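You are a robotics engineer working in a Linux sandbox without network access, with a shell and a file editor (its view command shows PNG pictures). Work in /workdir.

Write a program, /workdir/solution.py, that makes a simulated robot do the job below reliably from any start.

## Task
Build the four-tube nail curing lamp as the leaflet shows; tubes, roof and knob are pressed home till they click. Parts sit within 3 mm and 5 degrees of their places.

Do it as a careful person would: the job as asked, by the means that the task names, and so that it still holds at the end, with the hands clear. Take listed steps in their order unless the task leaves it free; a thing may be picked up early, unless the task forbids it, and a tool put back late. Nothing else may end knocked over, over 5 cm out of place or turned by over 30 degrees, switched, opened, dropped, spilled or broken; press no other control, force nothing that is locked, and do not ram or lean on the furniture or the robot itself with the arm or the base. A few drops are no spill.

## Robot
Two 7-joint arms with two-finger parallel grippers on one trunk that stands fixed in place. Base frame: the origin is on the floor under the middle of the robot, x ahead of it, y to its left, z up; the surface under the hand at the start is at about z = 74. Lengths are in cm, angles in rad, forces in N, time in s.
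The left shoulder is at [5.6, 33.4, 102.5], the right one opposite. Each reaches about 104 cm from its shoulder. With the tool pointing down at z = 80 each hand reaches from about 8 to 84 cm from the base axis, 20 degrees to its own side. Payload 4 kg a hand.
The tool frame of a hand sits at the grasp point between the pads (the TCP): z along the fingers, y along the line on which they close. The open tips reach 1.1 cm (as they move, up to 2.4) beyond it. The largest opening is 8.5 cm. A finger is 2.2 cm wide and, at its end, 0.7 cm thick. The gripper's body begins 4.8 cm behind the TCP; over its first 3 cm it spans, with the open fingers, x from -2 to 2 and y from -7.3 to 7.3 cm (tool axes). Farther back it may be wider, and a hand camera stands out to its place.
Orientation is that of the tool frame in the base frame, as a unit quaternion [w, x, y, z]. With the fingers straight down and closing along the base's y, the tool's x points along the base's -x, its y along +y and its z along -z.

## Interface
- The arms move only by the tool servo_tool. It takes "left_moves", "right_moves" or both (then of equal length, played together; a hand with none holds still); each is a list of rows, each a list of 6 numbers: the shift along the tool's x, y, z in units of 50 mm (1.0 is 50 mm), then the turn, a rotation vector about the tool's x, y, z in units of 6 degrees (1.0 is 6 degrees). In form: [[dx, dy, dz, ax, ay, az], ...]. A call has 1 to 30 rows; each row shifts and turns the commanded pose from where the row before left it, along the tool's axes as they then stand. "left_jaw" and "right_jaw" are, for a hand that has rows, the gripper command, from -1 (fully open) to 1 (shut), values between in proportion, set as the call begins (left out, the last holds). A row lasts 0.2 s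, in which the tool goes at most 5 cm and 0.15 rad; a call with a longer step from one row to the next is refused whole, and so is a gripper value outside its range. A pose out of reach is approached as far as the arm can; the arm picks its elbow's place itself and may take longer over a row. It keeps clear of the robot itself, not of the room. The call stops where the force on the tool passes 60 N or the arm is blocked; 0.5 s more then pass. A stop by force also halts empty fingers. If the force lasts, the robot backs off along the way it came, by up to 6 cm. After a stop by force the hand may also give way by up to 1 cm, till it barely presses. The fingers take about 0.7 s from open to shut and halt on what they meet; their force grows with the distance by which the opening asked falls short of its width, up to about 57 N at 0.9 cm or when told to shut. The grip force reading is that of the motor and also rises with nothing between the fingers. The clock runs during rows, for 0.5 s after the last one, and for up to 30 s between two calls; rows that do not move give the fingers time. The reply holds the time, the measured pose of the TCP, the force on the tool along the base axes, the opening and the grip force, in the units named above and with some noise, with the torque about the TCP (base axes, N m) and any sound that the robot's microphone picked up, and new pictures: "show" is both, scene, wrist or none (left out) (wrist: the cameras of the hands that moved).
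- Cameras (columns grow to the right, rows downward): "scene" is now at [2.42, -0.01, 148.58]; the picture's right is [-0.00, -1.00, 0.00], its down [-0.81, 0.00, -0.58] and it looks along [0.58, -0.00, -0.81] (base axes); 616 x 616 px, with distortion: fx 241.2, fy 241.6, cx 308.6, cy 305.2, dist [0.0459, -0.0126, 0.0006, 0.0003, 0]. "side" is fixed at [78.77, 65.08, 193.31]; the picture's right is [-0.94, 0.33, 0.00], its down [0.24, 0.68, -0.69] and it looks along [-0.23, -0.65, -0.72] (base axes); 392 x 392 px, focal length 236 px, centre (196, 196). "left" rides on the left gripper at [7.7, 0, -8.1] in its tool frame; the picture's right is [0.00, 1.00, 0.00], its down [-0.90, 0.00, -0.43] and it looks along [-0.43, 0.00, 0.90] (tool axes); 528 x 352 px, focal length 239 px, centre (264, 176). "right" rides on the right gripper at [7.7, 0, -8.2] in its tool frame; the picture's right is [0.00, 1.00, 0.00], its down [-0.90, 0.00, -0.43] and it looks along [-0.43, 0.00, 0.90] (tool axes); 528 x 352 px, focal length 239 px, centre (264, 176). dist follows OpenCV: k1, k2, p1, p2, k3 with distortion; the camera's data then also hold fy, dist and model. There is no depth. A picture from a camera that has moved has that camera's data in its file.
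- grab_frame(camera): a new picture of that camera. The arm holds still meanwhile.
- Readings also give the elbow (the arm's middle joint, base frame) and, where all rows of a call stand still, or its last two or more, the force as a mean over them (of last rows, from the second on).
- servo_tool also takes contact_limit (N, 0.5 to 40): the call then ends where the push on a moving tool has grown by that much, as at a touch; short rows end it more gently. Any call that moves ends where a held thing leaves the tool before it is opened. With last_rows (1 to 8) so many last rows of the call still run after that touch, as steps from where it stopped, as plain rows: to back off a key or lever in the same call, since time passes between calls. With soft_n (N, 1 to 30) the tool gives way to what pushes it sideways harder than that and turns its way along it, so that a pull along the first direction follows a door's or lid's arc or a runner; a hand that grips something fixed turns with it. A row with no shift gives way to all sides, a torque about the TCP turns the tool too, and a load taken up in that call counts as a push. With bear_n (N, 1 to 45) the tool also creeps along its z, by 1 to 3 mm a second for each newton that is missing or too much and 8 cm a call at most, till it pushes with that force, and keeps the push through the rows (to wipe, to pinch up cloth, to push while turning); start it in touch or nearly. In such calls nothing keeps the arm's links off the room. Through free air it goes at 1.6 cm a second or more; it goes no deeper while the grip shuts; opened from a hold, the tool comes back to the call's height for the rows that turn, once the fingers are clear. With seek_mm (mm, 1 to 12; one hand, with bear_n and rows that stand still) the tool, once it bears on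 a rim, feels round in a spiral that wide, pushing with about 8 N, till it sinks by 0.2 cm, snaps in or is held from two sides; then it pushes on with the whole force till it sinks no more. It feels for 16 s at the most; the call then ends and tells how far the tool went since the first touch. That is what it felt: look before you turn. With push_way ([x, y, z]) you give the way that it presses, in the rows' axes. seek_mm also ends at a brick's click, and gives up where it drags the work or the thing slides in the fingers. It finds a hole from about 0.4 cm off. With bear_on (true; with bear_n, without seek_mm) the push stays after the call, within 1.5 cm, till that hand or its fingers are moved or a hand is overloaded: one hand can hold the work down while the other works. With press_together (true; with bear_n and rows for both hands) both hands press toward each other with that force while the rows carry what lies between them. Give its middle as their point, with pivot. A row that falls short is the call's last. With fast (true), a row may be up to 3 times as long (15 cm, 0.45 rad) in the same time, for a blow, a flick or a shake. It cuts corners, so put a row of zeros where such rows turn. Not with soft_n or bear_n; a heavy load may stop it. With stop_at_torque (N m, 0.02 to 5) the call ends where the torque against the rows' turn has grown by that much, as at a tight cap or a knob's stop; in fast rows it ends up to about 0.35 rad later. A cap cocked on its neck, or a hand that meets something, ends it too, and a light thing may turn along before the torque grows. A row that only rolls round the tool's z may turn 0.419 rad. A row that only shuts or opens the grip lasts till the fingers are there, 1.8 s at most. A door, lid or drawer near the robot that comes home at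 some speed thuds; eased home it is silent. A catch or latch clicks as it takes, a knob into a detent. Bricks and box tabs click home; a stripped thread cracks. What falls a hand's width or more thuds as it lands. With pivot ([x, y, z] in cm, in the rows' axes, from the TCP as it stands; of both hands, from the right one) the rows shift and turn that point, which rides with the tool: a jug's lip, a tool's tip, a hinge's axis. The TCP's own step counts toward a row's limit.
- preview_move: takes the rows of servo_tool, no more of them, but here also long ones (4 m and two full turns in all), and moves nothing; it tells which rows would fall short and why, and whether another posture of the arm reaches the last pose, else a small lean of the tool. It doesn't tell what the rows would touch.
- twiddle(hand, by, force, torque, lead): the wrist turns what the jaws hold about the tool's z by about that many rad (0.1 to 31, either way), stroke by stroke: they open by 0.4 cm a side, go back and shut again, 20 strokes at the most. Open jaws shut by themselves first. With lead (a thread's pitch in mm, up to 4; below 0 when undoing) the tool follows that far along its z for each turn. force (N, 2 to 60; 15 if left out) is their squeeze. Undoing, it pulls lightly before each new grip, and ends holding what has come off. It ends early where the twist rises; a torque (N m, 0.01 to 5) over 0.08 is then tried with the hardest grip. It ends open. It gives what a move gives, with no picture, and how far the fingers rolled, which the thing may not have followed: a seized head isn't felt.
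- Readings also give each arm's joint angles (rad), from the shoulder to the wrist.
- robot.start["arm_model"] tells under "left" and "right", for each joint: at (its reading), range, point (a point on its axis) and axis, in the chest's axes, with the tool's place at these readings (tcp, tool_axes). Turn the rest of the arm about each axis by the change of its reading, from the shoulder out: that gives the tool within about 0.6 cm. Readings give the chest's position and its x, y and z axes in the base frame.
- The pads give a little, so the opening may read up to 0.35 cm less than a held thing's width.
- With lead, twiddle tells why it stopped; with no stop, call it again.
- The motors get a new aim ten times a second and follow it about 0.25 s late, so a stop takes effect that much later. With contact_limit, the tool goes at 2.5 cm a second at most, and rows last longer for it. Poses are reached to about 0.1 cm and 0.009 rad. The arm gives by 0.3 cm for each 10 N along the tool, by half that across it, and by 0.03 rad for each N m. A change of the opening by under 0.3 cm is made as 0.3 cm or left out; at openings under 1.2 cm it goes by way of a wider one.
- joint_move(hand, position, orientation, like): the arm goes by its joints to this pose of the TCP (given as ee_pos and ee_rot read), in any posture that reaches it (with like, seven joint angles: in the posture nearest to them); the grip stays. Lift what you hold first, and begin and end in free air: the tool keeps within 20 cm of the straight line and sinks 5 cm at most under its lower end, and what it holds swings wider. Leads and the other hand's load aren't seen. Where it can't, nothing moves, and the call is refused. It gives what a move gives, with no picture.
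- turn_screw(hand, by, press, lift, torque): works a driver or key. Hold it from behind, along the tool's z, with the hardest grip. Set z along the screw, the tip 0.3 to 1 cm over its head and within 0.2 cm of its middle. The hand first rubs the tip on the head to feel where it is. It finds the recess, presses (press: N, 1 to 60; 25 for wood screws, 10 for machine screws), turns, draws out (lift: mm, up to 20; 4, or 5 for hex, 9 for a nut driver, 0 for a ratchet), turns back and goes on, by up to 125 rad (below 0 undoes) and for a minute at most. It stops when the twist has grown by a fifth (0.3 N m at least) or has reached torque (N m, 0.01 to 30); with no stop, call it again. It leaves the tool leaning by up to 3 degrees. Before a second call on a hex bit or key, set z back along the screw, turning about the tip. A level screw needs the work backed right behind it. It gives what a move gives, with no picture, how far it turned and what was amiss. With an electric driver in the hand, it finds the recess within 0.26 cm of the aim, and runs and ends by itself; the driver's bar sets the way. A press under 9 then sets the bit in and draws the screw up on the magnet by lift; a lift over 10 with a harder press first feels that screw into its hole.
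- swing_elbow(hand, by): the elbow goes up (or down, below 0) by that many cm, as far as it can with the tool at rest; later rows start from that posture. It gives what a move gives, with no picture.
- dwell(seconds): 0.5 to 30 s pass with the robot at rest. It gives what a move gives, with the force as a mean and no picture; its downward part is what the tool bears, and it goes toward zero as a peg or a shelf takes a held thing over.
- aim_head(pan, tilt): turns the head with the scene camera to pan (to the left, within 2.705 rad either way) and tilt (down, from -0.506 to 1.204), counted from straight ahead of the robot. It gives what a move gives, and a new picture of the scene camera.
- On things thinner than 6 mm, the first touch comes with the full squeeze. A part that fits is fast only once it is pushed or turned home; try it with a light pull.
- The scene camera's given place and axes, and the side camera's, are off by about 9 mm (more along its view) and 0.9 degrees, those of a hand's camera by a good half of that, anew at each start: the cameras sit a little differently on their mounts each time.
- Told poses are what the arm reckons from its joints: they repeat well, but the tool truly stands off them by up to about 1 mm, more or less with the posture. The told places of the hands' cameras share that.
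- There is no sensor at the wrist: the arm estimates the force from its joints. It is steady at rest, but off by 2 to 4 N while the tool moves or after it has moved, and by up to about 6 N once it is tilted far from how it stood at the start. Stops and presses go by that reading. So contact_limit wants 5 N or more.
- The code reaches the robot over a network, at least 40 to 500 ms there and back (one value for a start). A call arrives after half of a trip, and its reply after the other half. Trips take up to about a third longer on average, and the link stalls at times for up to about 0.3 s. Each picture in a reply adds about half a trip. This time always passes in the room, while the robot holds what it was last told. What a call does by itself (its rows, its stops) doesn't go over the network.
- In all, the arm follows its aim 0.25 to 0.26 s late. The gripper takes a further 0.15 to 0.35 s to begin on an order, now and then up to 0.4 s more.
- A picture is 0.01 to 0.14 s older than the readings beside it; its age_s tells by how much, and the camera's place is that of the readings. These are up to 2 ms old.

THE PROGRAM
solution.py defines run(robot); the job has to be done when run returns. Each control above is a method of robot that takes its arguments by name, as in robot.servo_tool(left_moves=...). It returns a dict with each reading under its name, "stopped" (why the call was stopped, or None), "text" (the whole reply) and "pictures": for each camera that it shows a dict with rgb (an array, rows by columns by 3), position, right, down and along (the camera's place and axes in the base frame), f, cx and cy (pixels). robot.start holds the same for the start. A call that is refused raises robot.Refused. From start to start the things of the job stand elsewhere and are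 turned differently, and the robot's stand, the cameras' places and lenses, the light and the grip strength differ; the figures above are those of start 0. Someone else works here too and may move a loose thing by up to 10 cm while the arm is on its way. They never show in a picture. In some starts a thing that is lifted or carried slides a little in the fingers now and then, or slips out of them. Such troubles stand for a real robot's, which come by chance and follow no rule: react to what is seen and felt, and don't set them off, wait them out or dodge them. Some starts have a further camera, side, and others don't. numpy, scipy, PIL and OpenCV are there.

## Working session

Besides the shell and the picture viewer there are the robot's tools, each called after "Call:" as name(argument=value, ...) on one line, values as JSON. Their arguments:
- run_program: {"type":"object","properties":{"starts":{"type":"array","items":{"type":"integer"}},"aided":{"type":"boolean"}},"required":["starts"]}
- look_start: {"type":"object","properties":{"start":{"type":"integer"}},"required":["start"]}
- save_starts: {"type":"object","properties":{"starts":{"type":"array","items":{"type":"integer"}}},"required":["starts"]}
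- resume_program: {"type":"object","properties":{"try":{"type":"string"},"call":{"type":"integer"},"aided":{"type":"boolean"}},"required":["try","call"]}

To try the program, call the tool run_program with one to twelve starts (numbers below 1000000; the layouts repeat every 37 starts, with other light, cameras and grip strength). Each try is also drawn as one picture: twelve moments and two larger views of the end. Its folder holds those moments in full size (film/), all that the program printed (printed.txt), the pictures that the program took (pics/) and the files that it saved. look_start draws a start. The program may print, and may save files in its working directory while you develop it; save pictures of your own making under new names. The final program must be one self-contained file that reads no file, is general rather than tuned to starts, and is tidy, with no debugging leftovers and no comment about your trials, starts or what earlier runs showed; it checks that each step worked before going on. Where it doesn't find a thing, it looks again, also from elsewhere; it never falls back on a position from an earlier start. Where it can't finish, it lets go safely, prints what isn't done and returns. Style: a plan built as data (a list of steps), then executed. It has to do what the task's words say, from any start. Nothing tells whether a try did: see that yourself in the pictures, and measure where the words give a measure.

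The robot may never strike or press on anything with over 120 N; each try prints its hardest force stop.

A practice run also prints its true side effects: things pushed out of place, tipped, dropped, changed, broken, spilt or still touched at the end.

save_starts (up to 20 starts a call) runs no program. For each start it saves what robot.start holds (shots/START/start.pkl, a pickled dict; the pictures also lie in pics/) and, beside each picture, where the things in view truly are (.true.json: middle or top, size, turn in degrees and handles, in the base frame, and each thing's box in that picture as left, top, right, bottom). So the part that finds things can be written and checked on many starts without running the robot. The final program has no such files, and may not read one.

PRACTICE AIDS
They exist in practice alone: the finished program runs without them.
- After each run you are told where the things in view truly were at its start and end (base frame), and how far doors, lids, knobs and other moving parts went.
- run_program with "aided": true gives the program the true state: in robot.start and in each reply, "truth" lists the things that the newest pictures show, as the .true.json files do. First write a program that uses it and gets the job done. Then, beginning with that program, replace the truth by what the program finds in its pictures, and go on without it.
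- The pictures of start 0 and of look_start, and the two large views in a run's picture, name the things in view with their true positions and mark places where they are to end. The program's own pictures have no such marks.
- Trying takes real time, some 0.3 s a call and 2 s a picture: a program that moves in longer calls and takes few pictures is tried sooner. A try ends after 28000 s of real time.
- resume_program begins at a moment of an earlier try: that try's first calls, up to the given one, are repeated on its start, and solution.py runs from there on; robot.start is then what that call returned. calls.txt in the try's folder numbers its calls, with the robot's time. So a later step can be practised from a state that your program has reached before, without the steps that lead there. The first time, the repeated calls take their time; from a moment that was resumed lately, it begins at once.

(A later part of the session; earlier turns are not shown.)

```bash
cd /workdir && cat src/10* src/20* src/30*
```

```text
"""Build the four-tube nail curing lamp: pan, tubes, walls, roof, knob.

Lengths are in cm and poses are 4x4 matrices in the robot's base frame.
"""
import itertools
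from collections import Counter
from dataclasses import dataclass, field, replace
from functools import cached_property
from typing import Callable

import cv2
import numpy as np
from scipy.spatial.transform import Rotation


class Trouble(Exception):
    """A step did not work out."""


class Setback(Trouble):
    """A step has to be done again, but nothing calls for a fresh look at the table."""


# ---------------------------------------------------------------- geometry

UP = np.array([0.0, 0.0, 1.0])


def pose(rotation=np.eye(3), position=(0, 0, 0)):
    T = np.eye(4)
    T[:3, :3], T[:3, 3] = rotation, position
    return T


def shift(x, y, z):
    return pose(position=(x, y, z))


def turn(axis, degrees):
    return pose(Rotation.from_euler(axis, degrees, degrees=True).as_matrix())


def nudge(step):
    """Pose from a shift and a rotation vector."""
    return pose(cv2.Rodrigues(np.array(step[3:], float))[0], step[:3])


def inverse(T):
    return pose(T[:3, :3].T, -T[:3, :3].T @ T[:3, 3])


def apply(T, points):
    return np.asarray(points, float) @ T[:3, :3].T + T[:3, 3]


def moved(T, by):
    return pose(T[:3, :3], T[:3, 3] + by)


def raised(T, by):
    return moved(T, by * UP)


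def difference(A, B):
    """Shift and rotation vector from one pose to another, along the first one's axes."""
    D = inverse(A) @ B
    return np.r_[D[:3, 3], Rotation.from_matrix(D[:3, :3]).as_rotvec()]


def between(A, B, share):
    return A @ nudge(share * difference(A, B))


def apart(A, B):
    """Distance and angle (degrees) between two poses."""
    step = difference(A, B)
    return np.linalg.norm(step[:3]), np.degrees(np.linalg.norm(step[3:]))


def heading(vector):
    return np.degrees(np.arctan2(vector[1], vector[0]))


def levelled(T):
    return shift(*T[:3, 3]) @ turn("z", heading(T[:, 0]))


def tilt(T):
    return np.degrees(np.arccos(np.clip(T[2, 2], -1, 1)))


def unit(v):
    return v / np.maximum(np.linalg.norm(v, axis=-1, keepdims=True), 1e-9)


# ---------------------------------------------------------------- the arms

FULL_GAP = 8.53
GIVE = 0.055  # cm by which an arm yields to each newton
SWIVELS = np.radians(np.arange(-40, 81, 10))


def finger_reach(gap):
    """How far the fingertips stand beyond the TCP at this opening."""
    return np.sqrt(5.7 ** 2 - (gap / 2 - 0.7) ** 2) - 3.347


def hand_balls(gap):
    """Balls (x, y, z, radius) in the tool frame that cover gripper and camera."""
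    half, tip = gap / 2, finger_reach(gap)
    finger = [(0, half + 0.5, tip - 1.2, 1.2), (0, half + 0.7, tip - 3.2, 1.4),
              (0, half + 1.2, tip - 5.4, 2.0), (0, 0.5 * half + 3.6, -6.3, 2.0)]
    mirrored = [(x, -y, z, r) for x, y, z, r in finger]
    return np.array(finger + mirrored + [
        (0, 0, -9.5, 4.3), (0, 0, -14, 4.6), (0, 0, -19, 4.7), (0, 0, -25, 4.8),
        (7.9, 1.2, -9.8, 2.4), (7.9, -1.2, -9.8, 2.4), (5.5, 0, -12.5, 2.5), (-3.8, 0, -11.5, 2.9),
        (7, 2, -18.5, 3), (7, -2, -18.5, 3)])


def placed_balls(T, balls):
    return np.c_[apply(T, balls[:, :3]), balls[:, 3]]


def clearance(balls, others):
    """Least gap between two sets of balls; the first may be a stack of sets."""
    gaps = np.linalg.norm(balls[..., :, None, :3] - others[:, :3], axis=-1)
    return (gaps - balls[..., :, None, 3] - others[:, 3]).min(axis=(-1, -2))


def zyz(R):
    """Euler angles about z, y, z of a stack of rotations, the middle one positive."""
    return np.stack([np.arctan2(R[:, 1, 2], R[:, 0, 2]), np.arccos(np.clip(R[:, 2, 2], -1, 1)),
                     np.arctan2(R[:, 2, 1], -R[:, 2, 0])], axis=1)


class Arm:
    """An arm as a ball shoulder, a hinge elbow and a ball wrist."""

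    def __init__(self, model, chest):
        T, points, axes = np.eye(4), [], []
        for at, point, axis in zip(model["at"], np.array(model["point"]), np.array(model["axis"])):
            points.append(apply(T, point))
            axes.append(T[:3, :3] @ axis)
            R = cv2.Rodrigues(-at * unit(axis))[0]
            T = T @ pose(R, point - R @ point)
        tool = T @ pose(np.array(model["tool_axes"]).T, model["tcp"])
        self.sign = np.sign(np.sum(axes, axis=1))
        self.range = np.array(model["range"])
        self.shoulder = chest + (*points[0][:2], points[1][2])
        self.upper = points[3][2] - points[1][2]
        self.fore = points[5][2] - points[3][2]
        self.palm = tool[2, 3] - points[5][2]
        self.flange = np.round(tool[:3, :3])

    def forward(self, q):
        """Elbow, wrist and tool pose at these joint angles."""
        a = q * self.sign
        upper = Rotation.from_euler("ZYZ", a[:3]).as_matrix()
        fore = upper @ Rotation.from_euler("Y", a[3]).as_matrix()
        R = fore @ Rotation.from_euler("ZYZ", a[4:]).as_matrix() @ self.flange
        elbow = self.shoulder + self.upper * upper[:, 2]
        wrist = elbow + self.fore * fore[:, 2]
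        return elbow, wrist, pose(R, wrist + self.palm * R[:, 2])

    def link_balls(self, elbow, wrist):
        steps = np.linspace(0, 1, 6)[:, None]
        elbow, wrist = elbow[..., None, :], wrist[..., None, :]
        centres = np.concatenate([self.shoulder + steps[2:] * (elbow - self.shoulder),
                                  elbow + steps[1:] * (wrist - elbow)], axis=-2)
        return np.concatenate([centres, np.full(centres.shape[:-1] + (1,), 6.0)], axis=-1)

    def eased(self, T):
        """The pose drawn in towards the shoulder until the arm has some stretch left."""
        out = T[:3, 3] - self.palm * T[:3, 2] - self.shoulder
        allowed = np.sqrt(max((self.upper + self.fore - 2.5) ** 2 - out[2] ** 2, 0))
        out[2] = 0
        return moved(T, -unit(out) * np.clip(np.linalg.norm(out) - allowed, 0, 14))

    def postures(self, T):
        """For each elbow swivel: joint angles, how awkward they are, and the links' balls."""
        wrist = T[:3, 3] - self.palm * T[:3, 2]
        span = np.linalg.norm(wrist - self.shoulder)
        slack = self.upper + self.fore - span
        if slack < 0.3 or span < 26:
            return None
        along = (wrist - self.shoulder) / span
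        left = unit(np.cross(UP, along))
        foot = (self.upper ** 2 - self.fore ** 2 + span ** 2) / (2 * span)
        ring = (np.cos(SWIVELS)[:, None] * np.cross(along, left)
                + np.sin(SWIVELS)[:, None] * left * np.sign(self.shoulder[1]))
        elbow = self.shoulder + foot * along + np.sqrt(self.upper ** 2 - foot ** 2) * ring
        z1, z2 = unit(elbow - self.shoulder), unit(wrist - elbow)
        hinge = unit(np.cross(z1, z2))
        upper = np.stack([np.cross(hinge, z1), hinge, z1], axis=2)
        fore = np.stack([np.cross(hinge, z2), hinge, z2], axis=2)
        q = self.sign * np.c_[zyz(upper), np.arccos(np.sum(z1 * z2, axis=1)),
                              zyz(fore.transpose(0, 2, 1) @ T[:3, :3] @ self.flange.T)]
        room = np.minimum(q - self.range[:, 0], self.range[:, 1] - q)
        room = np.minimum(np.delete(room, 3, axis=1).min(axis=1), np.abs(q[:, 5]) - 0.1)
        room = np.minimum(room, self.range[3, 1] + 0.1 - q[:, 3])
        cost = (0.6 * (SWIVELS - 0.35) ** 2 + 30 * np.maximum(0.35 - room, 0) ** 2
                + 0.25 * max(3 - slack, 0) ** 2 + np.where(room < 0.08, np.inf, 0))
        return q, cost, self.link_balls(elbow, wrist)

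    def posture_for(self, poses, others=None):
        """Cost and joint angles of the easiest posture for a short path of tool poses."""
        options = [self.postures(T) for T in poses]
        if any(option is None for option in options):
            return np.inf, None
        cost = np.max([option[1] for option in options], axis=0)
        for (q0, _, _), (q1, _, _) in zip(options, options[1:]):
            cost[np.abs(q1 - q0).max(axis=1) > 2] = np.inf
        if others is not None:
            gap = np.min([clearance(option[2], others) for option in options], axis=0)
            cost += 0.05 * np.maximum(8 - gap, 0) ** 2 + np.where(gap < 1.5, np.inf, 0)
        best = np.argmin(cost)
        return cost[best], options[0][0][best]



class Hand:
    """One arm with its gripper and camera. Both hands share the readings and the sounds heard."""

    def __init__(self, robot, name, readings, sounds):
        self.robot, self.name, self.readings, self.sounds = robot, name, readings, sounds
        self.arm = Arm(robot.start["arm_model"][name], np.array(robot.start["chest position"]))
        self.side = np.sign(self.arm.shoulder[1])
        self.other = self.load = None
        self.aim = self.tool  # the commanded pose, from which the next rows count
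        picture = robot.start["pictures"][name]
        axes = np.array([picture["right"], picture["down"], picture["along"]]).T
        self.told_mount = inverse(self.tool) @ pose(Rotation.from_matrix(axes).as_matrix(), picture["position"])
        self.mount, self.sample = self.told_mount, picture
        self.balance = np.ones(3, np.float32)

    @property
    def tool(self):
        w, x, y, z = self.readings[self.name + "_ee_rot"]
        return pose(Rotation.from_quat([x, y, z, w]).as_matrix(), self.readings[self.name + "_ee_pos"])

    @property
    def gap(self):
        return self.readings[self.name + "_finger_gap"]

    @property
    def force(self):
        return np.array(self.readings[self.name + "_ft_force"])

    @property
    def joints(self):
        return np.array(self.readings[self.name + "_joint angles"])

    @property
    def clicked(self):
        return any("snap" in sound for sound in self.sounds)

    def bulk(self, T):
        """Balls that cover the gripper and its load at a tool pose."""
        balls = placed_balls(T, hand_balls(self.gap))
        return np.r_[balls, placed_balls(T @ self.load.held, part_balls(self.load.step.kind))] if self.load else balls

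    def balls(self):
        return np.r_[self.arm.link_balls(*self.arm.forward(self.joints)[:2]), self.bulk(self.tool)]

    def check_load(self):
        if self.load and self.gap < 0.4 * self.load.grip.width:
            self.load = None
            raise Trouble("it slipped out of the fingers")

    def follow(self, poses, gap=None, **options):
        """Send one row for each of up to 30 tool poses."""
        chain = [self.aim, *poses]
        steps = [difference(A, B) for A, B in zip(chain, poses)]
        rows = [[*(step[:3] / 5).tolist(), *(np.degrees(step[3:]) / 6).tolist()] for step in steps]
        if gap is not None:
            options[self.name + "_jaw"] = float(np.clip(1 - 2 * gap / FULL_GAP, -1, 1))
        reply = self.robot.servo_tool(**{self.name + "_moves": rows}, **options)
        self.readings.update(reply)
        self.sounds.append(str(reply.get("heard")))
        self.aim = chain[-1]
        if reply["stopped"]:
            line = [between(A, B, share) for A, B in zip(chain, poses) for share in np.linspace(0, 1, 11)]
            self.aim = min(line, key=lambda T: np.linalg.norm(difference(T, self.tool) * (1, 1, 1, 10, 10, 10)))
        self.check_load()
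        return reply

    def move(self, target, stride=4.0, rest=0, **options):
        """Go straight to a tool pose, by rows of at most `stride`."""
        distance, angle = apart(self.aim, target)
        count = int(np.clip(np.ceil(max(distance / stride, angle / 7)), 1, 30 - rest))
        path = [between(self.aim, target, (row + 1) / count) for row in range(count)]
        return self.follow(path + [target] * rest, **options)

    def glide(self, target, **options):
        """A move through free air, which has to arrive."""
        stopped = self.move(target, **options)["stopped"]
        if stopped or apart(self.tool, target)[0] > 1:
            raise Trouble(f"the {self.name} hand did not get there ({stopped or 'out of reach'})")

    def move_by(self, way, **options):
        return self.move(moved(self.aim, way), **options)

    def rest(self, rows=3, **options):
        return self.follow([self.aim] * rows, **options)

    def press(self, way, force):
        """Bear along a way in the base frame, yielding to a push from the side."""
        aside, bearing = self.force - way * (way @ self.force), min(force, 45)
        start = moved(self.aim, GIVE * unit(aside) * max(np.linalg.norm(aside) - 4, 0))
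        self.follow([start] * 7, bear_n=bearing, push_way=(self.aim[:3, :3].T @ way).tolist())
        # The aim now lies beyond the tool by as much as the arm gives.
        self.aim = moved(self.aim, way * (way @ (self.tool - self.aim)[:3, 3] + GIVE * bearing))
        if force > bearing and not self.clicked:
            self.move_by(way * GIVE * (force - bearing), stride=0.1, rest=3)

    def ease(self):
        """Stop pushing."""
        self.move_by((self.tool - self.aim)[:3, 3], stride=0.5)

    def reset_aim(self):
        """In free air: give up an aim that the arm plainly does not stand at."""
        distance, angle = apart(self.aim, self.tool)
        if distance > 0.2 or angle > 0.7:
            self.aim = self.tool

    def swing(self, target, joints, halvings=3):
        """Go by the joints to a pose; where the robot finds no way in one go, in shorter legs."""
        x, y, z, w = Rotation.from_matrix(target[:3, :3]).as_quat().tolist()
        try:
            reply = self.robot.joint_move(hand=self.name, position=target[:3, 3].tolist(),
                                          orientation=[w, x, y, z], like=joints.tolist())
        except self.robot.Refused as refusal:
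            if not halvings:
                raise Trouble(f"the {self.name} arm finds no way there") from refusal
            middle = (self.joints + joints) / 2
            self.swing(self.arm.forward(middle)[2], middle, halvings - 1)
            return self.swing(target, joints, halvings - 1)
        self.readings.update(reply)
        self.aim = self.tool if reply["stopped"] else target
        self.check_load()
        if reply["stopped"]:
            raise Trouble(f"the {self.name} arm was stopped ({reply['stopped']})")

    def look(self, **options):
        picture = self.rest(1, show="wrist", **options)["pictures"][self.name]
        return View(self, picture, self.tool, self.gap)
```

```bash
cd /workdir && cat src/40* src/42* src/44*
```

```text
# ---------------------------------------------------------------- the lamp and its parts
# The body's frame lies under the middle of its base plate, y towards the socket housing.
# Every part's frame is parallel to it once the part is in its place.

FLOOR, HOUSING_FACE, HOUSING_BACK, HOUSING_TOP = 1.1, 5.0, 10.5, 9.2
SHAFT = (7.0, 7.75)
SOCKETS = [(-8.1, 5.2), (8.1, 5.2), (-2.7, 7.2), (2.7, 7.2)]  # x and z, the low ones first
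PAN_LIP = -8.41

# Opposite corners of each part's bounding box.
BOUNDS = {"pan": ((-9.5, -6.7, 0), (9.5, 6.7, 1.6)), "tube": ((-1.6, -7.75, -1), (1.6, 7.75, 1)),
          "wall": ((-0.2, -7.25, 0), (0.2, 7.25, 7.7)), "roof": ((-11.9, -6.95, 0), (11.9, 6.95, 2.8)),
          "knob": ((-1.1, -1.1, 0), (1.1, 1.1, 1.6)), "body": ((-12.2, -10.5, 0), (12.2, 10.5, HOUSING_TOP))}


def tube_seat(number):
    x, z = SOCKETS[number]
    return shift(x, -1.55, z)


def part_balls(kind):
    low, high = np.array(BOUNDS[kind])
    axes = [np.linspace(a, b, 2 + int((b - a) / 5)) for a, b in zip(low, high)]
    return np.array([(*point, 0.1) for point in itertools.product(*axes)])


@dataclass
class Grip:
    """A way to hold a part: the tool's pose in the part's frame."""
    tool: np.ndarray
    width: float
    opening: float
    cost: float
    twist: float = 0.0  # degrees by which the jaws may stand askew while they take the part


def grip(spot, facing, lean, width, opening, cost=0.0, twist=0.0):
    """Fingertips reach down to `spot`; the camera stands towards `facing`, and the wrist leans that way."""
    lift = 1.1 * abs(np.sin(np.radians(lean)))
    tool = (raised(shift(*spot), lift) @ turn("z", facing) @ turn("y", lean) @ turn("x", 180)
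            @ shift(0, 0, -finger_reach(width)))
    return Grip(tool, width, opening, cost + 0.1 * twist ** 2, twist)


GRIPS = {
    "pan": [grip((0, -6.5, 0.45), facing, lean, 0.4, 2.6, (lean / 10) ** 2)
            for facing in (0, 180) for lean in (-15, 0, 15)],
    "tube": [grip((0, 5.1, -0.8), -90, lean, 3.2, 4.3, ((lean - 20) / 12) ** 2)
             for lean in (5, 10, 15, 20, 25, 30, 35)],
    "wall": [grip((0, 0, 5.6), facing, lean, 0.4, 2.2, (lean / 20) ** 2, twist)
             for facing in (90, -90) for lean in (-30, -20, -10, 0, 10, 20, 25)
             for twist in (0, -3, 3, -6, 6, -8, 8)],
    "roof": [grip((0, 0, 1.4), facing, lean, 1.4, 4.0, (lean / 10) ** 2, twist)
             for facing in (0, 180) for lean in (-20, -10, 0, 10, 20) for twist in (0, -4, 4)]
            + [grip((0, 0, 1.4), facing, lean, 7.0, FULL_GAP, 2 + (lean / 10) ** 2)
               for facing in (90, -90) for lean in (-20, -10, 0, 10, 20)],
    "knob": [grip((0, 0, 0.25), facing, lean, 2.2, 4.5, (lean / 14) ** 2 + 0.3 * (lean < 0))
             for facing in range(0, 360, 15) for lean in (-25, -15, 0, 10, 20, 25, 30)],
}

# Turns about the upright that leave a part looking the same.
SYMMETRY = {"pan": (0,), "tube": (0,), "wall": (0, 180), "roof": (0, 180), "knob": range(0, 360, 15)}

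# From above its place a part comes down to this point (body frame, from its place) and then goes straight in.
LEAD_IN = {"pan": (0, -0.6, 2.5), "tube": (0, -2.3, 0), "wall": (0, 0, 2.0),
           "roof": (0, -0.1, 2.0), "knob": (0, 0, 2.0)}

# ---------------------------------------------------------------- outlines of the things
# An edge runs from a to b between two faces. Its cue names what sets the inner side apart.

ANY, DARK, PINK, PURPLE, GOLD = range(5)


def edge(a, b, normal, other, cue, radius=0.0, outward=None):
    outward = np.add(normal, other) if outward is None else outward
    return [(np.array(a, float), np.array(b, float), normal, other, outward, cue, radius)]


def block(low, high, cue, radius=0.0, without=()):
    """Edges of a box, apart from those of the faces named in `without`, such as "-z"."""
    edges, bounds = [], np.array([low, high], float)
    for along in range(3):
        i, j = (along + 1) % 3, (along + 2) % 3
        for si, sj in itertools.product((0, 1), repeat=2):
            if {"-+"[si] + "xyz"[i], "-+"[sj] + "xyz"[j]} & set(without):
                continue
            ends = bounds + np.eye(3)[along] * [[radius], [-radius]]
            ends[:, i], ends[:, j] = bounds[si, i], bounds[sj, j]
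            edges += edge(*ends, np.eye(3)[i] * (2 * si - 1), np.eye(3)[j] * (2 * sj - 1), cue, radius)
    return edges


def patch(centre, half_a, half_b, cue):
    """Edges of a flat mark that faces towards half_a x half_b."""
    centre, half_a, half_b = np.array([centre, half_a, half_b], float)
    normal = unit(np.cross(half_a, half_b))
    return [e for out, along in ((half_a, half_b), (-half_a, half_b), (half_b, half_a), (-half_b, half_a))
            for e in edge(centre + out - along, centre + out + along, normal, normal, cue, outward=out)]


def rod(a, b, radius, cue):
    """The two contours of a cylinder."""
    none = np.zeros(3)
    return edge(a, b, none, none, cue, radius) + edge(b, a, none, none, cue, radius)


def rim(z, radius, facing, cue):
    angles = np.linspace(0, 2 * np.pi, 25)
    ring = np.c_[np.cos(angles), np.sin(angles), np.zeros(25)]
    return [e for a, b in zip(ring, ring[1:])
            for e in edge(radius * a + z * UP, radius * b + z * UP, facing * UP, unit(a + b), cue)]


class Shape:
    """Points along a thing's edges, and the boxes with which it hides what lies behind it."""

    def __init__(self, rows, boxes=()):
        self.rows, self.boxes = np.array(rows), np.array(boxes, float).reshape(-1, 2, 3)
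        self.point, self.tangent, self.normal, self.other, self.outward = np.split(self.rows[:, :15], 5, axis=1)
        self.cue, self.radius = self.rows[:, 15].astype(int), self.rows[:, 16]

    def joined(self, other, at, with_edges):
        rows = other.rows + np.r_[at, np.zeros(14)]
        return Shape(np.r_[self.rows, rows] if with_edges else self.rows, np.r_[self.boxes, other.boxes + at])


def dotted(edges, spacing):
    rows = []
    for a, b, normal, other, outward, cue, radius in edges:
        count = max(1, int(np.linalg.norm(b - a) / spacing))
        for share in (np.arange(count) + 0.5) / count:
            rows.append([*(a + share * (b - a)), *unit(b - a), *normal, *other, *outward, cue, radius])
    return rows


def both_sides(low, high):
    return [(low, high), ((-high[0], *low[1:]), (-low[0], *high[1:]))]


def body_shape():
    plate = ((-12.2, -10.5, 0), (12.2, 10.5, 0.9))
    housing = ((-12.2, HOUSING_FACE, FLOOR), (12.2, HOUSING_BACK, HOUSING_TOP))
    tracks = both_sides((10.65, -10.25, FLOOR), (11.77, HOUSING_FACE, 2.3))
    edges = block(*plate, ANY, without=["-z"]) + block(*housing, ANY, 0.3, ["-z"])
    for track in tracks:
        edges += block(*track, ANY, without=["-z", "+y"])
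    for x in (-11.2, 11.2):
        edges += patch((x, -2.6, 2.3), (0.235, 0, 0), (0, 7.3, 0), DARK)
    for x, z in SOCKETS:
        edges += patch((x, HOUSING_FACE, z), (1.35, 0, 0), (0, 0, 0.45), DARK)
    edges += rod((*SHAFT, HOUSING_TOP), (*SHAFT, HOUSING_TOP + 1), 0.3, DARK)
    return Shape(dotted(edges, 0.6), [plate, housing] + tracks)


def pan_shape():
    plate, lip = ((-9.52, -6.3, 0), (9.52, 6.72, 0.22)), ((-9.45, -6.71, 0), (9.45, -6.31, 1.55))
    return Shape(dotted(block(*plate, ANY, without=["-z", "-y"]) + block(*lip, PINK), 0.5), [plate, lip])


def tube_shape():
    base, post = ((-1.55, 3.85, -0.9), (1.55, 6.53, 0.9)), ((-0.57, 6.53, -0.36), (0.57, 7.75, 0.36))
    glass = ((-1.1, -7.6, -0.4), (1.1, 3.85, 0.4))
    edges = block(*base, PURPLE, 0.08) + block(*post, PURPLE, without=["-y"])
    for x in (-0.71, 0.71):
        edges += rod((x, -7.2, 0), (x, 3.7, 0), 0.59, ANY)
    return Shape(dotted(edges, 0.35), [base, post, glass])


def wall_shape():
    sheet = ((-0.19, -7.21, 0), (0.19, 7.21, 7.66))
    edges = block(*sheet, PINK, without=["-z"])
    for x in (-0.22, 0.22):
        face = (np.sign(x), 0, 0)
        edges += edge((x, -6.59, 7), (x, 6.59, 7), face, face, PINK, outward=-UP)
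        for y in (-6.59, 6.59):
            edges += edge((x, y, 1.5), (x, y, 7), face, face, PINK, outward=(0, -y, 0))
    return Shape(dotted(edges, 0.35), [sheet])


def roof_shape():
    sheet, handle = ((-11.89, -6.95, 0.9), (11.89, 6.95, 1.17)), ((-3.45, -0.68, 1.17), (3.45, 0.68, 2.72))
    edges = block(*sheet, PINK, without=["-z"]) + block(*handle, ANY, without=["-z"])
    return Shape(dotted(edges, 0.5), [sheet, handle])


def knob_shape():
    edges = rod((0, 0, 0.1), (0, 0, 1.5), 1.14, GOLD) + rim(1.57, 1.08, 1, GOLD) + rim(0.05, 1.1, -1, GOLD)
    return Shape(dotted(edges, 0.2))


# Outline of a fully open finger as the hand's camera sees it, in the tool frame.
FINGER_OUTLINE = [
    [(-1.1, 4.27, -2.6), (-1.1, 4.27, 0.4)], [(-0.9, 4.27, 1.08), (0.9, 4.27, 1.08)],
    [(1.1, 4.33, 0.76), (1.1, 4.9, 0.76)], [(1.1, 4.9, 0.65), (1.1, 4.9, 0.1)],
    [(0.7, 5.59, -1.5), (0.7, 5.6, -2.5)]]


def finger_shape():
    edges, eye = [], np.array([7.7, 0, -8.1])
    for side in (1, -1):
        for a, b in np.array(FINGER_OUTLINE) * (1, side, 1):
            edges += edge(a, b, eye - a, a - eye, DARK, outward=side * np.cross(eye - a, b - a))
    return Shape(dotted(edges, 0.14))


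def finger_boxes(gap):
    half, tip = gap / 2, finger_reach(gap)
    boxes = [((-1.2, half - 0.02, tip - 3.8), (1.2, half + 0.8, tip)),
             ((-1.2, half + 0.7, tip - 3.8), (1.2, half + 1.6, tip - 0.8)),
             ((-2.1, half + 0.1, -9), (2.1, half + 5, tip - 3.5)),
             ((-2.1, 0, -9), (2.1, half + 0.1, tip - 5.2))]
    return np.array(boxes + [((low[0], -high[1], low[2]), (high[0], -low[1], high[2])) for low, high in boxes])


def gripper_boxes(gap):
    return np.r_[finger_boxes(gap), [((-4.5, -4.5, -35), (4.5, 4.5, -8)), ((4, -3.5, -14), (10.3, 3.5, -7.5))]]


SHAPES = {"body": body_shape(), "pan": pan_shape(), "tube": tube_shape(), "wall": wall_shape(),
          "roof": roof_shape(), "knob": knob_shape(), "fingers": finger_shape()}


# ---------------------------------------------------------------- fitting outlines to pictures

class View:
    """A picture from a hand's camera, with the tool pose at which it was taken."""

    def __init__(self, hand, picture, tool, gap):
        self.hand, self.tool, self.gap = hand, tool, gap
        self.raw = picture["rgb"]
        self.screens = [(tool, finger_boxes(gap)), (hand.other.tool, gripper_boxes(hand.other.gap))]
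        self.focal = picture["f"]
        self.centre = np.array([picture["cx"], picture["cy"]]) - 0.5

    @property
    def camera(self):
        return self.tool @ self.hand.mount

    def pixels(self, seen):
        """Pixel positions of points given in the camera's frame."""
        return seen[..., :2] / np.maximum(seen[..., 2:], 0.5) * self.focal + self.centre

    def inside(self, pixels, margin=3):
        return np.all((pixels > margin) & (pixels < np.array(self.raw.shape[1::-1]) - 1 - margin), axis=-1)

    def colours(self, pixels):
        """White-balanced colours at a two-dimensional array of pixel positions."""
        found = cv2.remap(self.exact, pixels.astype(np.float32), None, cv2.INTER_LINEAR, borderMode=cv2.BORDER_REPLICATE)
        return found * self.hand.balance

    @cached_property
    def exact(self):
        return self.raw.astype(np.float32)

    @cached_property
    def classes(self):
        return colour_classes(self)

    def from_above(self, points):
        """The colour classes at a grid of points in the room."""
        seen = apply(inverse(self.camera), points)
        pixels = self.pixels(seen).astype(np.float32)
        return np.array([cv2.remap(layer, pixels, None, cv2.INTER_LINEAR) for layer in self.classes]) * (seen[..., 2] > 1)


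def cue_levels(rgb):
    """For each cue, a level that is higher on the thing than round it."""
    r, g, b = np.moveaxis(np.log(rgb + 12), -1, 0)
    return np.stack([0 * r, -g, np.minimum(r - g, 2 * (b - g) + 0.2), np.minimum(b - g, 4 * (r - g) + 0.2), r - b])


def hidden(eye, points, boxes):
    """Which points are screened from the eye by any of the boxes."""
    if not len(boxes):
        return np.zeros(len(points), bool)
    ray = points - eye
    ray[np.abs(ray) < 1e-9] = 1e-9
    a, b = (boxes[:, 0, None] + 0.02 - eye) / ray, (boxes[:, 1, None] - 0.02 - eye) / ray
    enter, leave = np.minimum(a, b).max(axis=-1), np.maximum(a, b).min(axis=-1)
    return ((enter < leave) & (leave > 0) & (enter < 1 - 0.12 / np.linalg.norm(ray, axis=-1))).any(axis=0)


def visible_outline(shape, T, view, screens):
    """The edge points that a view should show: position, tangent, outward way, cue, sample number."""
    eye = apply(inverse(T), view.camera[:3, 3])
    sight = unit(eye - shape.point)
    facing = np.stack([np.sum(shape.normal * sight, axis=1), np.sum(shape.other * sight, axis=1)])
    is_rod = ~shape.normal.any(axis=1)
    crease = (facing.min(axis=0) > 0.02) & np.any(shape.normal != shape.other, axis=1)
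    across = unit(np.cross(shape.tangent, sight))
    across *= np.where(np.sum(across * shape.outward, axis=1) < 0, -1, 1)[:, None]
    bulge = np.where(crease[:, None], unit(shape.outward), across)
    point = shape.point + shape.radius[:, None] * (bulge - shape.normal - shape.other)
    keep = np.flatnonzero(is_rod | (facing.max(axis=0) > 0.02))
    keep = keep[view.inside(view.pixels(apply(inverse(view.camera) @ T, point[keep])))]
    keep = keep[~hidden(eye, (shape.point + shape.radius[:, None] * across * is_rod[:, None])[keep], shape.boxes)]
    for frame, boxes in screens:
        keep = keep[~hidden(apply(inverse(frame) @ T, eye), apply(inverse(frame) @ T, point[keep]), boxes)]
    return point[keep], shape.tangent[keep], across[keep], np.where(crease, ANY, shape.cue)[keep], keep


def seek_edges(view, to_camera, outline, spread):
    """Look across each edge point for the edge: offsets in pixels, weights, and the offsets' derivatives."""
    point, tangent, across, cue, _ = outline
    seen = apply(to_camera, point)
    pixel = view.pixels(seen)
    along = unit(view.pixels(apply(to_camera, point + 0.05 * tangent)) - pixel)
    normal = along[:, ::-1] * (1, -1)
    normal *= np.sign(np.sum(normal * (view.pixels(apply(to_camera, point + 0.05 * across)) - pixel), axis=1))[:, None]
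    steps = np.arange(-np.ceil(2.2 * spread) - 3, np.ceil(2.2 * spread) + 3.1)
    line = pixel[:, None] + steps[:, None] * normal[:, None]
    profile = sum(view.colours(line + side * along[:, None]) for side in (-1.2, 0, 1.2)) / 3
    slope = np.linalg.norm(profile[:, 2:] - profile[:, :-2], axis=-1) / 3.5
    before, strength, after = slope[:, :-2], slope[:, 1:-1], slope[:, 2:]
    level = cue_levels(profile)[cue, np.arange(len(cue))]
    fits = (cue[:, None] == ANY) | (level[:, :-4] + level[:, 1:-3] - level[:, 3:-1] - level[:, 4:] > 0.04)
    peak = (strength >= before) & (strength > after) & (strength > 1.8) & fits
    offset = steps[2:-2] + 0.5 * (after - before) / np.maximum(2 * strength - before - after, 1e-3)
    weight = peak * strength / (strength + 6)
    pick = np.arange(len(cue)), np.argmax(weight * np.exp(-0.5 * (steps[2:-2] / spread) ** 2), axis=1)
    gradient = np.c_[normal, -np.sum(normal * seen[:, :2], axis=1) / seen[:, 2]] * view.focal / seen[:, 2:]
    by_camera = -np.c_[gradient, np.cross(seen, gradient)]
    gradient = gradient @ to_camera[:3, :3]
    return np.where(peak[pick], offset[pick], 99), weight[pick], np.c_[gradient, np.cross(point, gradient)], by_camera


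def leeway(*values):
    """Standard deviations of a pose: three in cm, then three in degrees."""
    return np.r_[values[:3], np.radians(values[3:])] + 1e-6


@dataclass
class Fit:
    pose: np.ndarray
    support: float  # share of the expected edge points that were found
    count: int


PIXEL_NOISE = 1.2  # generous, as the errors along one edge go together


def edge_equations(shape, T, view, screens, spread):
    """Weighted edge offsets of one view with their derivatives by the thing's and the camera's pose."""
    if shape is not SHAPES["fingers"]:
        screens = [*screens, *view.screens]
    outline = visible_outline(shape, T, view, screens)
    if not len(outline[0]):
        return np.zeros(0), np.zeros((0, 6)), np.zeros((0, 6)), np.zeros(0)
    offset, weight, by_thing, by_camera = seek_edges(view, inverse(view.camera) @ T, outline, spread)
    root = np.sqrt(weight / (1 + (offset / (0.6 * spread)) ** 2) ** 2) / PIXEL_NOISE
    found = np.minimum(2.5 * weight, 1) * np.exp(-0.5 * (offset / 0.9) ** 2)
    return offset * root, by_thing * root[:, None], by_camera * root[:, None], found


def narrowing(spread):
    return np.r_[np.geomspace(spread, 1.2, 7), 1.2, 1.2]


@dataclass
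class Target:
    """A thing to be fitted. `sigma` ties it to the guess, along the axes of `pivot` (a frame that rides on it)."""
    shape: Shape
    guess: np.ndarray
    sigma: np.ndarray
    screens: list = ()
    pivot: np.ndarray = field(default_factory=pose)


def carried_over(pivot):
    """The matrix that turns a small motion of a frame into one of the thing on which it rides."""
    R, t = pivot[:3, :3], pivot[:3, 3]
    return np.block([[R, np.cross(t, R.T).T], [np.zeros((3, 3)), R]])


def fit_together(targets, views, spread, adrift=None):
    """Refine poses until the things' edges lie on those in the pictures. The view `adrift` may shift a little."""
    guesses = [target.guess @ target.pivot for target in targets] + [(adrift or views[0]).camera]
    sigma = np.concatenate([target.sigma for target in targets] + [leeway(0.12, 0.12, 0.12, 0.2, 0.2, 0.2)])
    frames = guesses
    for spread in narrowing(spread):
        normal = np.diag(sigma ** -2)
        pull = -normal @ np.concatenate([difference(A, B) for A, B in zip(guesses, frames)])
        found = [[] for _ in targets]
        for (index, target), view in itertools.product(enumerate(targets), views):
            offset, by_thing, by_camera, hits = edge_equations(
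                target.shape, frames[index] @ inverse(target.pivot), view, target.screens, spread)
            J = np.zeros((len(offset), len(sigma)))
            J[:, 6 * index:6 * index + 6] = by_thing @ carried_over(target.pivot)
            J[:, -6:] = by_camera * (view is adrift)
            normal, pull = normal + J.T @ J, pull + J.T @ offset
            found[index].extend(hits)
        frames = [T @ nudge(step) for T, step in zip(frames, np.linalg.solve(normal, pull).reshape(-1, 6))]
        if adrift:
            adrift.tool = frames[-1] @ inverse(adrift.hand.mount)
    return [Fit(T @ inverse(target.pivot), sum(hits) / max(len(hits), 12), len(hits))
            for T, target, hits in zip(frames, targets, found)]


def fit(target, views, spread=5.0, starts=()):
    """Fit one thing; where its edges match poorly, start afresh from poses round the guess."""
    best, = fit_together([target], views, spread)
    for start in starts:
        if best.support > 0.82:
            break
        guess = target.guess @ target.pivot @ start @ inverse(target.pivot)
        other, = fit_together([replace(target, guess=guess)], views, spread)
        if other.support > best.support + 0.04:
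            best = other
    return best


def around(*steps):
    return [shift(x * step, y * step, 0) for step in steps for x, y in ((1, 0), (-1, 0), (0, 1), (0, -1))]
```

```bash
cd /workdir && cat src/46* src/48* src/50* src/60*
```

```text
# ---------------------------------------------------------------- finding things by their colours

CELL = 0.25
WHITE, PLAIN, ROSE, VIOLET, BRASS, GREEN, BUSY = range(7)


def ramp(value, low, high):
    return np.clip((value - low) / (high - low), 0, 1)


def colour_classes(view):
    """For each pixel, how well it fits each of the colours; a last channel says that it is not hidden."""
    r, g, b = np.moveaxis(np.log(cv2.GaussianBlur(view.exact, (0, 0), 0.7) * view.hand.balance + 12), -1, 0)
    light = np.minimum(np.minimum(r, g), b)
    plain = ramp(np.hypot(r - g, b - g), 0.13, 0.05)
    classes = np.stack([ramp(light - np.percentile(light, 97), -0.4, -0.1) * (0.5 + 0.5 * plain), plain,
                        ramp(r - g, 0.04, 0.13) * ramp(b - g, -0.13, -0.04) * ramp(r - b, -0.04, 0.03),
                        ramp(b - g, 0.15, 0.3) * ramp(r - g, -0.08, 0.02),
                        ramp(r - b, 0.35, 0.8), ramp(g - r, 0.03, 0.09),
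                        ramp(np.hypot(*np.gradient(cv2.GaussianBlur(b, (0, 0), 1))), 0.015, 0.06), np.ones_like(r)])
    free = np.ones(r.shape, np.uint8)
    for box in finger_boxes(view.gap):
        corners = apply(inverse(view.hand.mount), list(itertools.product(*box.T)))
        cv2.fillConvexPoly(free, cv2.convexHull(view.pixels(corners).astype(np.int32)), 0)
    return (classes * free).astype(np.float32)


def area(x, y, z, colour, weight):
    """A mark: points spread over a level rectangle, which should (or with a weight below 0 should not) show a colour."""
    axes = [np.linspace(a, b, 1 + int(np.ceil(np.sqrt(1.5 * (b - a))))) for a, b in (x, y)]
    points = np.array(list(itertools.product(*axes)))
    return [(points, z, colour, weight / len(points))]


def border(x, y, z, colour, weight):
    return [mark for xs, ys in (((x[0], x[0]), y), ((x[1], x[1]), y), (x, (y[0], y[0])), (x, (y[1], y[1])))
            for mark in area(xs, ys, z, colour, weight / 4)]


MARKS = {
    "body": area((-11.6, 11.6), (5.6, 9.9), 9.2, WHITE, 0.6) + area((-9, 9), (-10, -9), 1.1, WHITE, 0.2)
            + area((-9, 9), (-9, -1), 1.1, WHITE, 0.2) + area((-11, 11), (-11.5, -11.5), 1.1, WHITE, -0.3)
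            + area((-13.2, -13.2), (-10, 0), 1.1, WHITE, -0.15) + area((13.2, 13.2), (-10, 0), 1.1, WHITE, -0.15)
            + border((-13, 13), (4.2, 11.3), 9.2, WHITE, -0.3),
    "pan": area((-9, 9), (-6.5, -6.5), 1.2, ROSE, 0.6) + area((-8.5, 8.5), (-3, 5.8), 0, PLAIN, 0.4)
           + border((-10.6, 10.6), (-8.3, 7.8), 0, PLAIN, -0.25) + border((-8.5, 8.5), (-9, -3.5), 1.2, ROSE, -0.6),
    "tube": area((-1.1, 1.1), (4.3, 6.1), 1, VIOLET, 0.6) + border((-2.7, 2.7), (2.2, 8.8), 1, VIOLET, -0.6)
            + area((-0.7, -0.7), (-7, 2), 0.6, PLAIN, 0.2) + area((0.7, 0.7), (-7, 2), 0.6, PLAIN, 0.2),
    "wall": area((0, 0), (-6.8, 6.8), 7.6, ROSE, 1) + border((-1.4, 1.4), (-8.2, 8.2), 7.6, ROSE, -1.2),
    "roof": border((-11.2, 11.2), (-6.2, 6.2), 1.2, ROSE, 0.6) + border((-6, 6), (-3.5, 3.5), 1.2, ROSE, 0.4)
            + border((-12.8, 12.8), (-7.9, 7.9), 1.2, ROSE, -0.6),
    "knob": area((-0.7, 0.7), (-0.7, 0.7), 0.8, BRASS, 1) + area((-0.8, 0.8), (-0.8, 0.8), 0.8, BUSY, 0.6)
            + border((-2.3, 2.3), (-2.3, 2.3), 0.8, BRASS, -1) + border((-2.3, 2.3), (-2.3, 2.3), 0.8, BUSY, -0.8),
}
HEADINGS = {"body": range(0, 360, 4), "pan": range(0, 360, 3), "tube": range(0, 360, 5),
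            "wall": range(0, 180, 3), "roof": range(0, 180, 4), "knob": (0,)}


def candidates(kind, views, level, centre, reach, count):
    """The most promising upright poses within reach of a centre, with their scores."""
    margin = int(18 / CELL)
    xs, ys = (np.arange(c - r - margin * CELL, c + r + margin * CELL, CELL) for c, r in zip(centre, reach))
    ground = np.stack([*np.meshgrid(xs, ys, indexing="ij"), np.full((len(xs), len(ys)), level)], axis=-1)
    maps = {}
    for z in {mark[1] for mark in MARKS[kind]}:
        total = sum(view.from_above(ground + z * UP) for view in views)
        maps[z] = total / np.maximum(total[-1], 1)
    size = np.array([len(xs), len(ys)]) - 2 * margin
    best, best_heading = np.full(size, -np.inf, np.float32), np.zeros(size)
    for angle in HEADINGS[kind]:
        score = np.zeros(size, np.float32)
        for points, z, colour, weight in MARKS[kind]:
            for i, j in np.round(points @ turn("z", angle)[:2, :2].T / CELL).astype(int) + margin:
                score += np.float32(weight) * maps[z][colour, i:i + size[0], j:j + size[1]]
        best_heading[score > best] = angle
        best = np.maximum(best, score)
    found = []
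    for _ in range(count):
        i, j = np.unravel_index(np.argmax(best), size)
        if best[i, j] > 0.2:
            found.append((best[i, j], shift(xs[i + margin], ys[j + margin], level) @ turn("z", best_heading[i, j])))
        cv2.circle(best, (int(j), int(i)), int(2 / CELL), 0, -1)
    return found


def table_outline(views, level):
    """The convex outline of the green table top."""
    ground = np.stack([*np.mgrid[0:130, -90:90], np.full((130, 180), level)], axis=-1)
    total = sum(view.from_above(ground) for view in views)
    green = (total[GREEN] > 0.5 * np.maximum(total[-1], 1)).astype(np.uint8)
    _, labels, stats, _ = cv2.connectedComponentsWithStats(cv2.erode(green, np.ones((2, 2))))
    large = np.flatnonzero(stats[1:, cv2.CC_STAT_AREA] > 60) + 1
    points = ground[np.isin(labels, large)] if len(large) else ground.reshape(-1, 3)
    return cv2.convexHull(points[:, :2].astype(np.float32))


# ---------------------------------------------------------------- calibrating the hands' cameras

def balance_white(hand, view):
    """Take the flanks of the open fingers to be grey."""
    flanks = np.array(list(itertools.product([1.1], (-4.75, -4.6, -4.45, 4.45, 4.6, 4.75), np.arange(-2.3, 0.3, 0.1))))
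    grey = view.colours(view.pixels(apply(inverse(hand.mount), flanks))[None])[0].mean(axis=0)
    hand.balance = hand.balance * grey.mean() / grey


def calibrate_on_fingers(hand, view):
    """Shift the camera on its mount until the open fingers show where they should."""
    hand.mount = hand.told_mount
    point, _, across, _, _ = visible_outline(SHAPES["fingers"], view.tool, view, ())
    light = np.log(cv2.GaussianBlur(view.exact[..., 1], (0, 0), 1.5) + 12)
    side, along = np.arange(-1.8, 1.81, 0.12), np.arange(-3, 3.01, 0.25)
    shifts = np.stack(np.meshgrid(side, side, along), axis=-1).reshape(-1, 1, 3)
    outer, inner = (cv2.remap(light, view.pixels(apply(inverse(hand.mount), point + by * across) - shifts).astype(np.float32),
                              None, cv2.INTER_LINEAR, borderMode=cv2.BORDER_REPLICATE) for by in (0.13, -0.13))
    hand.mount = hand.mount @ shift(*shifts[np.argmax(np.clip(outer - inner, -0.3, 0.6).mean(axis=1)), 0])
    fingers = fit(Target(SHAPES["fingers"], view.tool, leeway(0.3, 0.3, 0.3, 0.3, 0.3, 0.3)), [view], 3)
    hand.mount = inverse(fingers.pose) @ view.camera
    return fingers.support


def calibrate_on_body(hand, views, body):
    """Adjust the camera's mount and the body's pose together; returns the pose and the worst view's support."""
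    sigma = np.r_[leeway(3, 3, 3, 0.05, 0.05, 10), leeway(1, 1, 1, 0.6, 0.6, 0.6)]
    level = levelled(body)
    for spread in np.r_[7, 7, narrowing(6)]:
        parts = [edge_equations(SHAPES["body"], body, view, (), spread) for view in views]
        offsets, rows = [part[0] for part in parts], [np.c_[part[1], part[2]] for part in parts]
        for view in views:
            offset, _, by_camera, _ = edge_equations(SHAPES["fingers"], view.tool, view, (), min(spread, 3))
            offsets.append(offset)
            rows.append(np.c_[0 * by_camera, by_camera])
        J, offset = np.concatenate(rows), np.concatenate(offsets)
        strayed = np.r_[difference(level, body), difference(hand.told_mount, hand.mount)]
        step = np.linalg.solve(J.T @ J + np.diag(sigma ** -2), J.T @ offset - strayed / sigma ** 2)
        body, hand.mount = body @ nudge(step[:6]), hand.mount @ nudge(step[6:])
    return body, min(part[3].mean() if len(part[3]) else 0 for part in parts)

# ---------------------------------------------------------------- choosing hands, grips and postures

HOVER = 9.0


def room_clearance(T, gap, body):
    """A hand's least gap to the table and to the leaflet, which leans back behind the work."""
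    balls = placed_balls(T, hand_balls(gap))
    x, y, z = (balls[:, :3] - body[:3, 3]).T
    foot = max(17, x[0] + 5)
    slope = (foot + 0.55 * z - x) / np.hypot(1, 0.55)
    leaflet = np.max([slope, np.abs(y) - 26, z - 28], axis=0)
    return (np.minimum(leaflet, z + 1.5) - balls[:, 3]).min()


@dataclass
class Choice:
    cost: float
    hand: Hand
    part: np.ndarray
    grip: Grip
    spin: np.ndarray  # which of its like ways round the part goes in
    joints: np.ndarray


def taking_path(hand, part, grip):
    """Tool poses: hovering over the part, just above it, and gripping it."""
    tip = shift(0, 0, finger_reach(grip.width))
    T = part @ grip.tool @ tip @ turn("x", grip.twist) @ inverse(tip)
    return [hand.arm.eased(raised(T, HOVER)), raised(T, 3), T]


def seating_path(hand, body, step, tool_in_part):
    """Tool poses: hovering over the lamp, level with the housing's top, just short of the part's place, and there."""
    seated, lead_in = step.seat @ tool_in_part, LEAD_IN[step.kind]
    drop = max(HOUSING_TOP + 0.6 - step.seat[2, 3] - lead_in[2] - BOUNDS[step.kind][0][2], 0)
    gate = body @ moved(seated, np.add(lead_in, (0, -0.05 * drop, drop)))
    return [hand.arm.eased(raised(gate, 2.8)), gate, body @ moved(seated, lead_in), body @ seated]


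def station_cost(hand, poses, gap, body):
    cost, joints = hand.arm.posture_for(poses)
    if np.isfinite(cost):
        cost += 2 * max(-room_clearance(poses[-1], gap, body), 0) ** 2
    return cost, joints


def bracing_path(body, x, forward, sideways):
    """Tool poses that bring the flank of the shut fingers to the back edge of the housing's top."""
    edge = body @ shift(x, HOUSING_BACK - 0.3, HOUSING_TOP - 0.3) @ turn("z", 90)
    T = edge @ turn("y", -forward) @ turn("x", 180 + sideways) @ shift(1.48, 0, 1.6 - finger_reach(0))
    behind = moved(T, 1.5 * body[:3, 1])
    return [raised(behind, 5), behind, T]


def brace_options(hand, body, step):
    """Ways for a hand to back the housing up behind this step's socket."""
    options = []
    for aside, forward, sideways in itertools.product((0, -1.5, 1.5, -3, 3), (10, 20), range(-45, 46, 15)):
        path = bracing_path(body, step.seat[0, 3] + aside, forward, sideways)
        cost, _ = station_cost(hand, [path[0], path[2]], 0, body)
        cost += 0.3 * aside ** 2 + ((forward - 12) / 15) ** 2 + (sideways / 50) ** 2
        if np.isfinite(cost):
            options.append((cost, path, np.concatenate([placed_balls(T, hand_balls(0)) for T in path])))
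    return options


def swept_balls(hand, path, joints):
    """The room that a hand and its arm take up along a short path."""
    links = hand.arm.link_balls(*hand.arm.forward(joints)[:2])
    return np.concatenate([links] + [placed_balls(T, hand_balls(4.3)) for T in path])


def best_brace(helper, options, swept):
    """Cost, path and posture of the brace that leaves the other hand most room."""
    best = np.inf, None, None
    if options:
        gaps = clearance(np.array([option[2] for option in options]), swept)
        costs = np.array([option[0] for option in options]) + 0.8 * np.maximum(3 - gaps, 0) ** 2
        costs[gaps < 0.5] = np.inf
        for index in np.argsort(costs)[:12]:
            path = options[index][1]
            cost, joints = helper.arm.posture_for(path, swept)
            if cost + costs[index] < best[0]:
                best = cost + costs[index], path, joints
    return best


def choose(hands, step, parts, body):
    """The part, hand and grip with which this step is best done."""
    choices = []
    for hand in hands:
        braces, seats = None, {}
        for grip in GRIPS[step.kind]:
            takes = [(*station_cost(hand, taking_path(hand, part, grip), grip.opening, body), part) for part in parts]
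            takes = [(cost - 0.03 * hand.side * part[1, 3], joints, part) for cost, joints, part in takes]
            cost, take_joints, part = min(takes, key=lambda take: take[0])
            for angle in SYMMETRY[step.kind] if np.isfinite(cost) else ():
                spin = turn("z", angle)
                path = seating_path(hand, body, step, spin @ grip.tool)
                key = tuple(np.round(path[-1], 2).flat)
                if key not in seats:
                    seats[key] = station_cost(hand, path, grip.opening, body)
                more, seat_joints = seats[key]
                if not np.isfinite(more):
                    continue
                roll = 0.05 * abs(seat_joints[6] - take_joints[6])
                choice = Choice(grip.cost + cost + more + roll, hand, part, grip, spin, take_joints)
                if step.kind == "tube":
                    braces = brace_options(hand.other, body, step) if braces is None else braces
                    choice.cost += best_brace(hand.other, braces, swept_balls(hand, path, seat_joints))[0]
                choices.append(choice)
    best = min(choices, key=lambda choice: choice.cost, default=None)
    if best is None or not np.isfinite(best.cost):
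        raise Trouble("no hand reaches both the part and its place")
    return best


# ---------------------------------------------------------------- getting about

TRAVEL_LEVEL = 13.0  # over the table; clears the finished lamp


def swing_clearance(hand, start, end, body):
    """Gaps along a move by the joints: to the work and the leaflet, and to the other arm."""
    others, gaps = hand.other.balls(), []
    for share in np.linspace(0, 1, 3 + int(10 * np.abs(end - start).max())):
        elbow, wrist, T = hand.arm.forward(start + share * (end - start))
        balls = hand.bulk(T)
        height = (balls[:, 2] - balls[:, 3]).min() - body[2, 3]
        gaps.append((min(height - TRAVEL_LEVEL + 3.5, room_clearance(T, hand.gap, body) + 2),
                     clearance(np.r_[balls, hand.arm.link_balls(elbow, wrist)], others)))
    return np.array(gaps)


def aloft(hand, T, body, extra=0.0):
    """The pose lifted until hand and load are over everything on the table."""
    balls = hand.bulk(T)
    lift = body[2, 3] + TRAVEL_LEVEL + extra - (balls[:, 2] - balls[:, 3]).min()
    return hand.arm.eased(raised(T, lift)) if lift > 0.3 else T


def nearest_posture(hand, T, like):
    options = hand.arm.postures(T)
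    if options is None or not np.isfinite(options[1]).any():
        return None
    q, cost, _ = options
    return q[np.argmin(np.abs(q - like).sum(axis=1) + np.where(np.isfinite(cost), 0, np.inf))]


def resting_place(hand, body):
    return np.array([38, 46 * hand.side, body[2, 3] + 30])


def best_route(hand, target, joints, body):
    """The roomiest way to a pose: the pose to rise to first, the stops, and the least gap to the other arm."""
    routes, aside = [], (-4, 14 * hand.side, 0)
    for way, extra in itertools.product(range(4), (0, 3, 6, 10)):
        first, last = (aloft(hand, T, body, extra) for T in (hand.aim, target))
        rest = pose(last[:3, :3], resting_place(hand, body))
        detour = [[], [moved(last, aside)], [moved(first, aside)], [moved(first, aside), rest, moved(last, aside)]][way]
        stops = [(T, nearest_posture(hand, T, joints if np.allclose(T[:3, :3], last[:3, :3]) else hand.joints))
                 for T in detour + [last]]
        chain = [hand.joints, nearest_posture(hand, first, hand.joints), *(q for _, q in stops), joints]
        if any(q is None for q in chain):
            continue
        gaps = [swing_clearance(hand, a, b, body) for a, b in zip(chain, chain[1:])]
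        gaps[0][:, 0] = gaps[-1][:, 0] = np.inf  # straight up from the work, and straight down to it
        gaps = np.concatenate(gaps)
        tightness = np.sum(np.maximum((2, 4) - gaps, 0) ** 3)
        routes.append((tightness + 0.5 * way + 0.05 * extra, first, stops, gaps[:, 1].min()))
        if tightness == 0:
            break
    if not routes:
        raise Trouble(f"the {hand.name} hand finds no way there")
    return min(routes, key=lambda route: route[0])[1:]


def travel(hand, target, joints, body):
    """Bring a hand to a pose in the given posture, over the work and round the other arm."""
    hand.reset_aim()
    distance, angle = apart(hand.aim, target)
    if distance > 8 or angle > 30 or np.abs(joints - hand.joints).max() > 0.45:
        first, stops, room = best_route(hand, target, joints, body)
        trace("route", hand.name, len(stops), round(room, 1), round(np.abs(joints - hand.joints).max(), 1))
        if apart(hand.aim, first)[0] > 0.3:
            hand.glide(first)
        for stop in stops:
            hand.swing(*stop)
    if apart(hand.aim, target)[0] > 0.01:
        hand.glide(target)


def park(hand, body):
    """Take a hand out to its own side, turning it as little as may be."""
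    if np.linalg.norm(hand.tool[:3, 3] - resting_place(hand, body)) > 5:
        poses = [shift(*resting_place(hand, body)) @ turn("z", facing) @ turn("x", 180) for facing in range(0, 360, 30)]
        options = [(T, *hand.arm.posture_for([T])) for T in poses]
        target, _, joints = min((option for option in options if np.isfinite(option[1])),
                                key=lambda option: option[1] + np.abs(option[2] - hand.joints).max())
        travel(hand, target, joints, body)


def make_way(hand, path, joints, body):
    """Park the other hand if it is near this one's way to a path, or near the path itself."""
    if (clearance(swept_balls(hand, path, joints), hand.other.balls()) < 6
            or best_route(hand, path[0], joints, body)[2] < 5):
        park(hand.other, body)


def viewpoint(hand, target, facing, lean, distance):
    """The tool pose from which a point shows a little above the middle of the picture."""
    sight = apply(hand.told_mount, (0, -0.2 * distance, distance))
    return shift(*target) @ turn("z", facing) @ turn("y", lean) @ turn("x", 180) @ shift(*-sight)


def aim_camera(hand, target, body, facings, distances, leans=(-15, 0, 20), others=None, merit=lambda T: 0):
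    """Point the camera at a target from whichever of these sides is easiest and has most merit."""
    options, others = [], hand.other.balls() if others is None else others
    for facing, lean, distance in itertools.product(facings, leans, distances):
        T = viewpoint(hand, target, facing, lean, distance)
        cost, joints = hand.arm.posture_for([T], others)
        balls = hand.bulk(T)
        room = min(room_clearance(T, hand.gap, body), clearance(balls, others),
                   (balls[:, 2] - balls[:, 3]).min() - body[2, 3] - TRAVEL_LEVEL + 4)
        if np.isfinite(cost) and room > 3:
            effort = 0.15 * np.abs(joints - hand.joints).max() + (lean / 40) ** 2 + 0.1 * max(6 - room, 0) ** 2
            options.append((cost + effort - merit(T), T, joints))
    if not options:
        raise Trouble(f"the {hand.name} camera cannot get a view")
    travel(hand, *min(options, key=lambda option: option[0])[1:], body)
```

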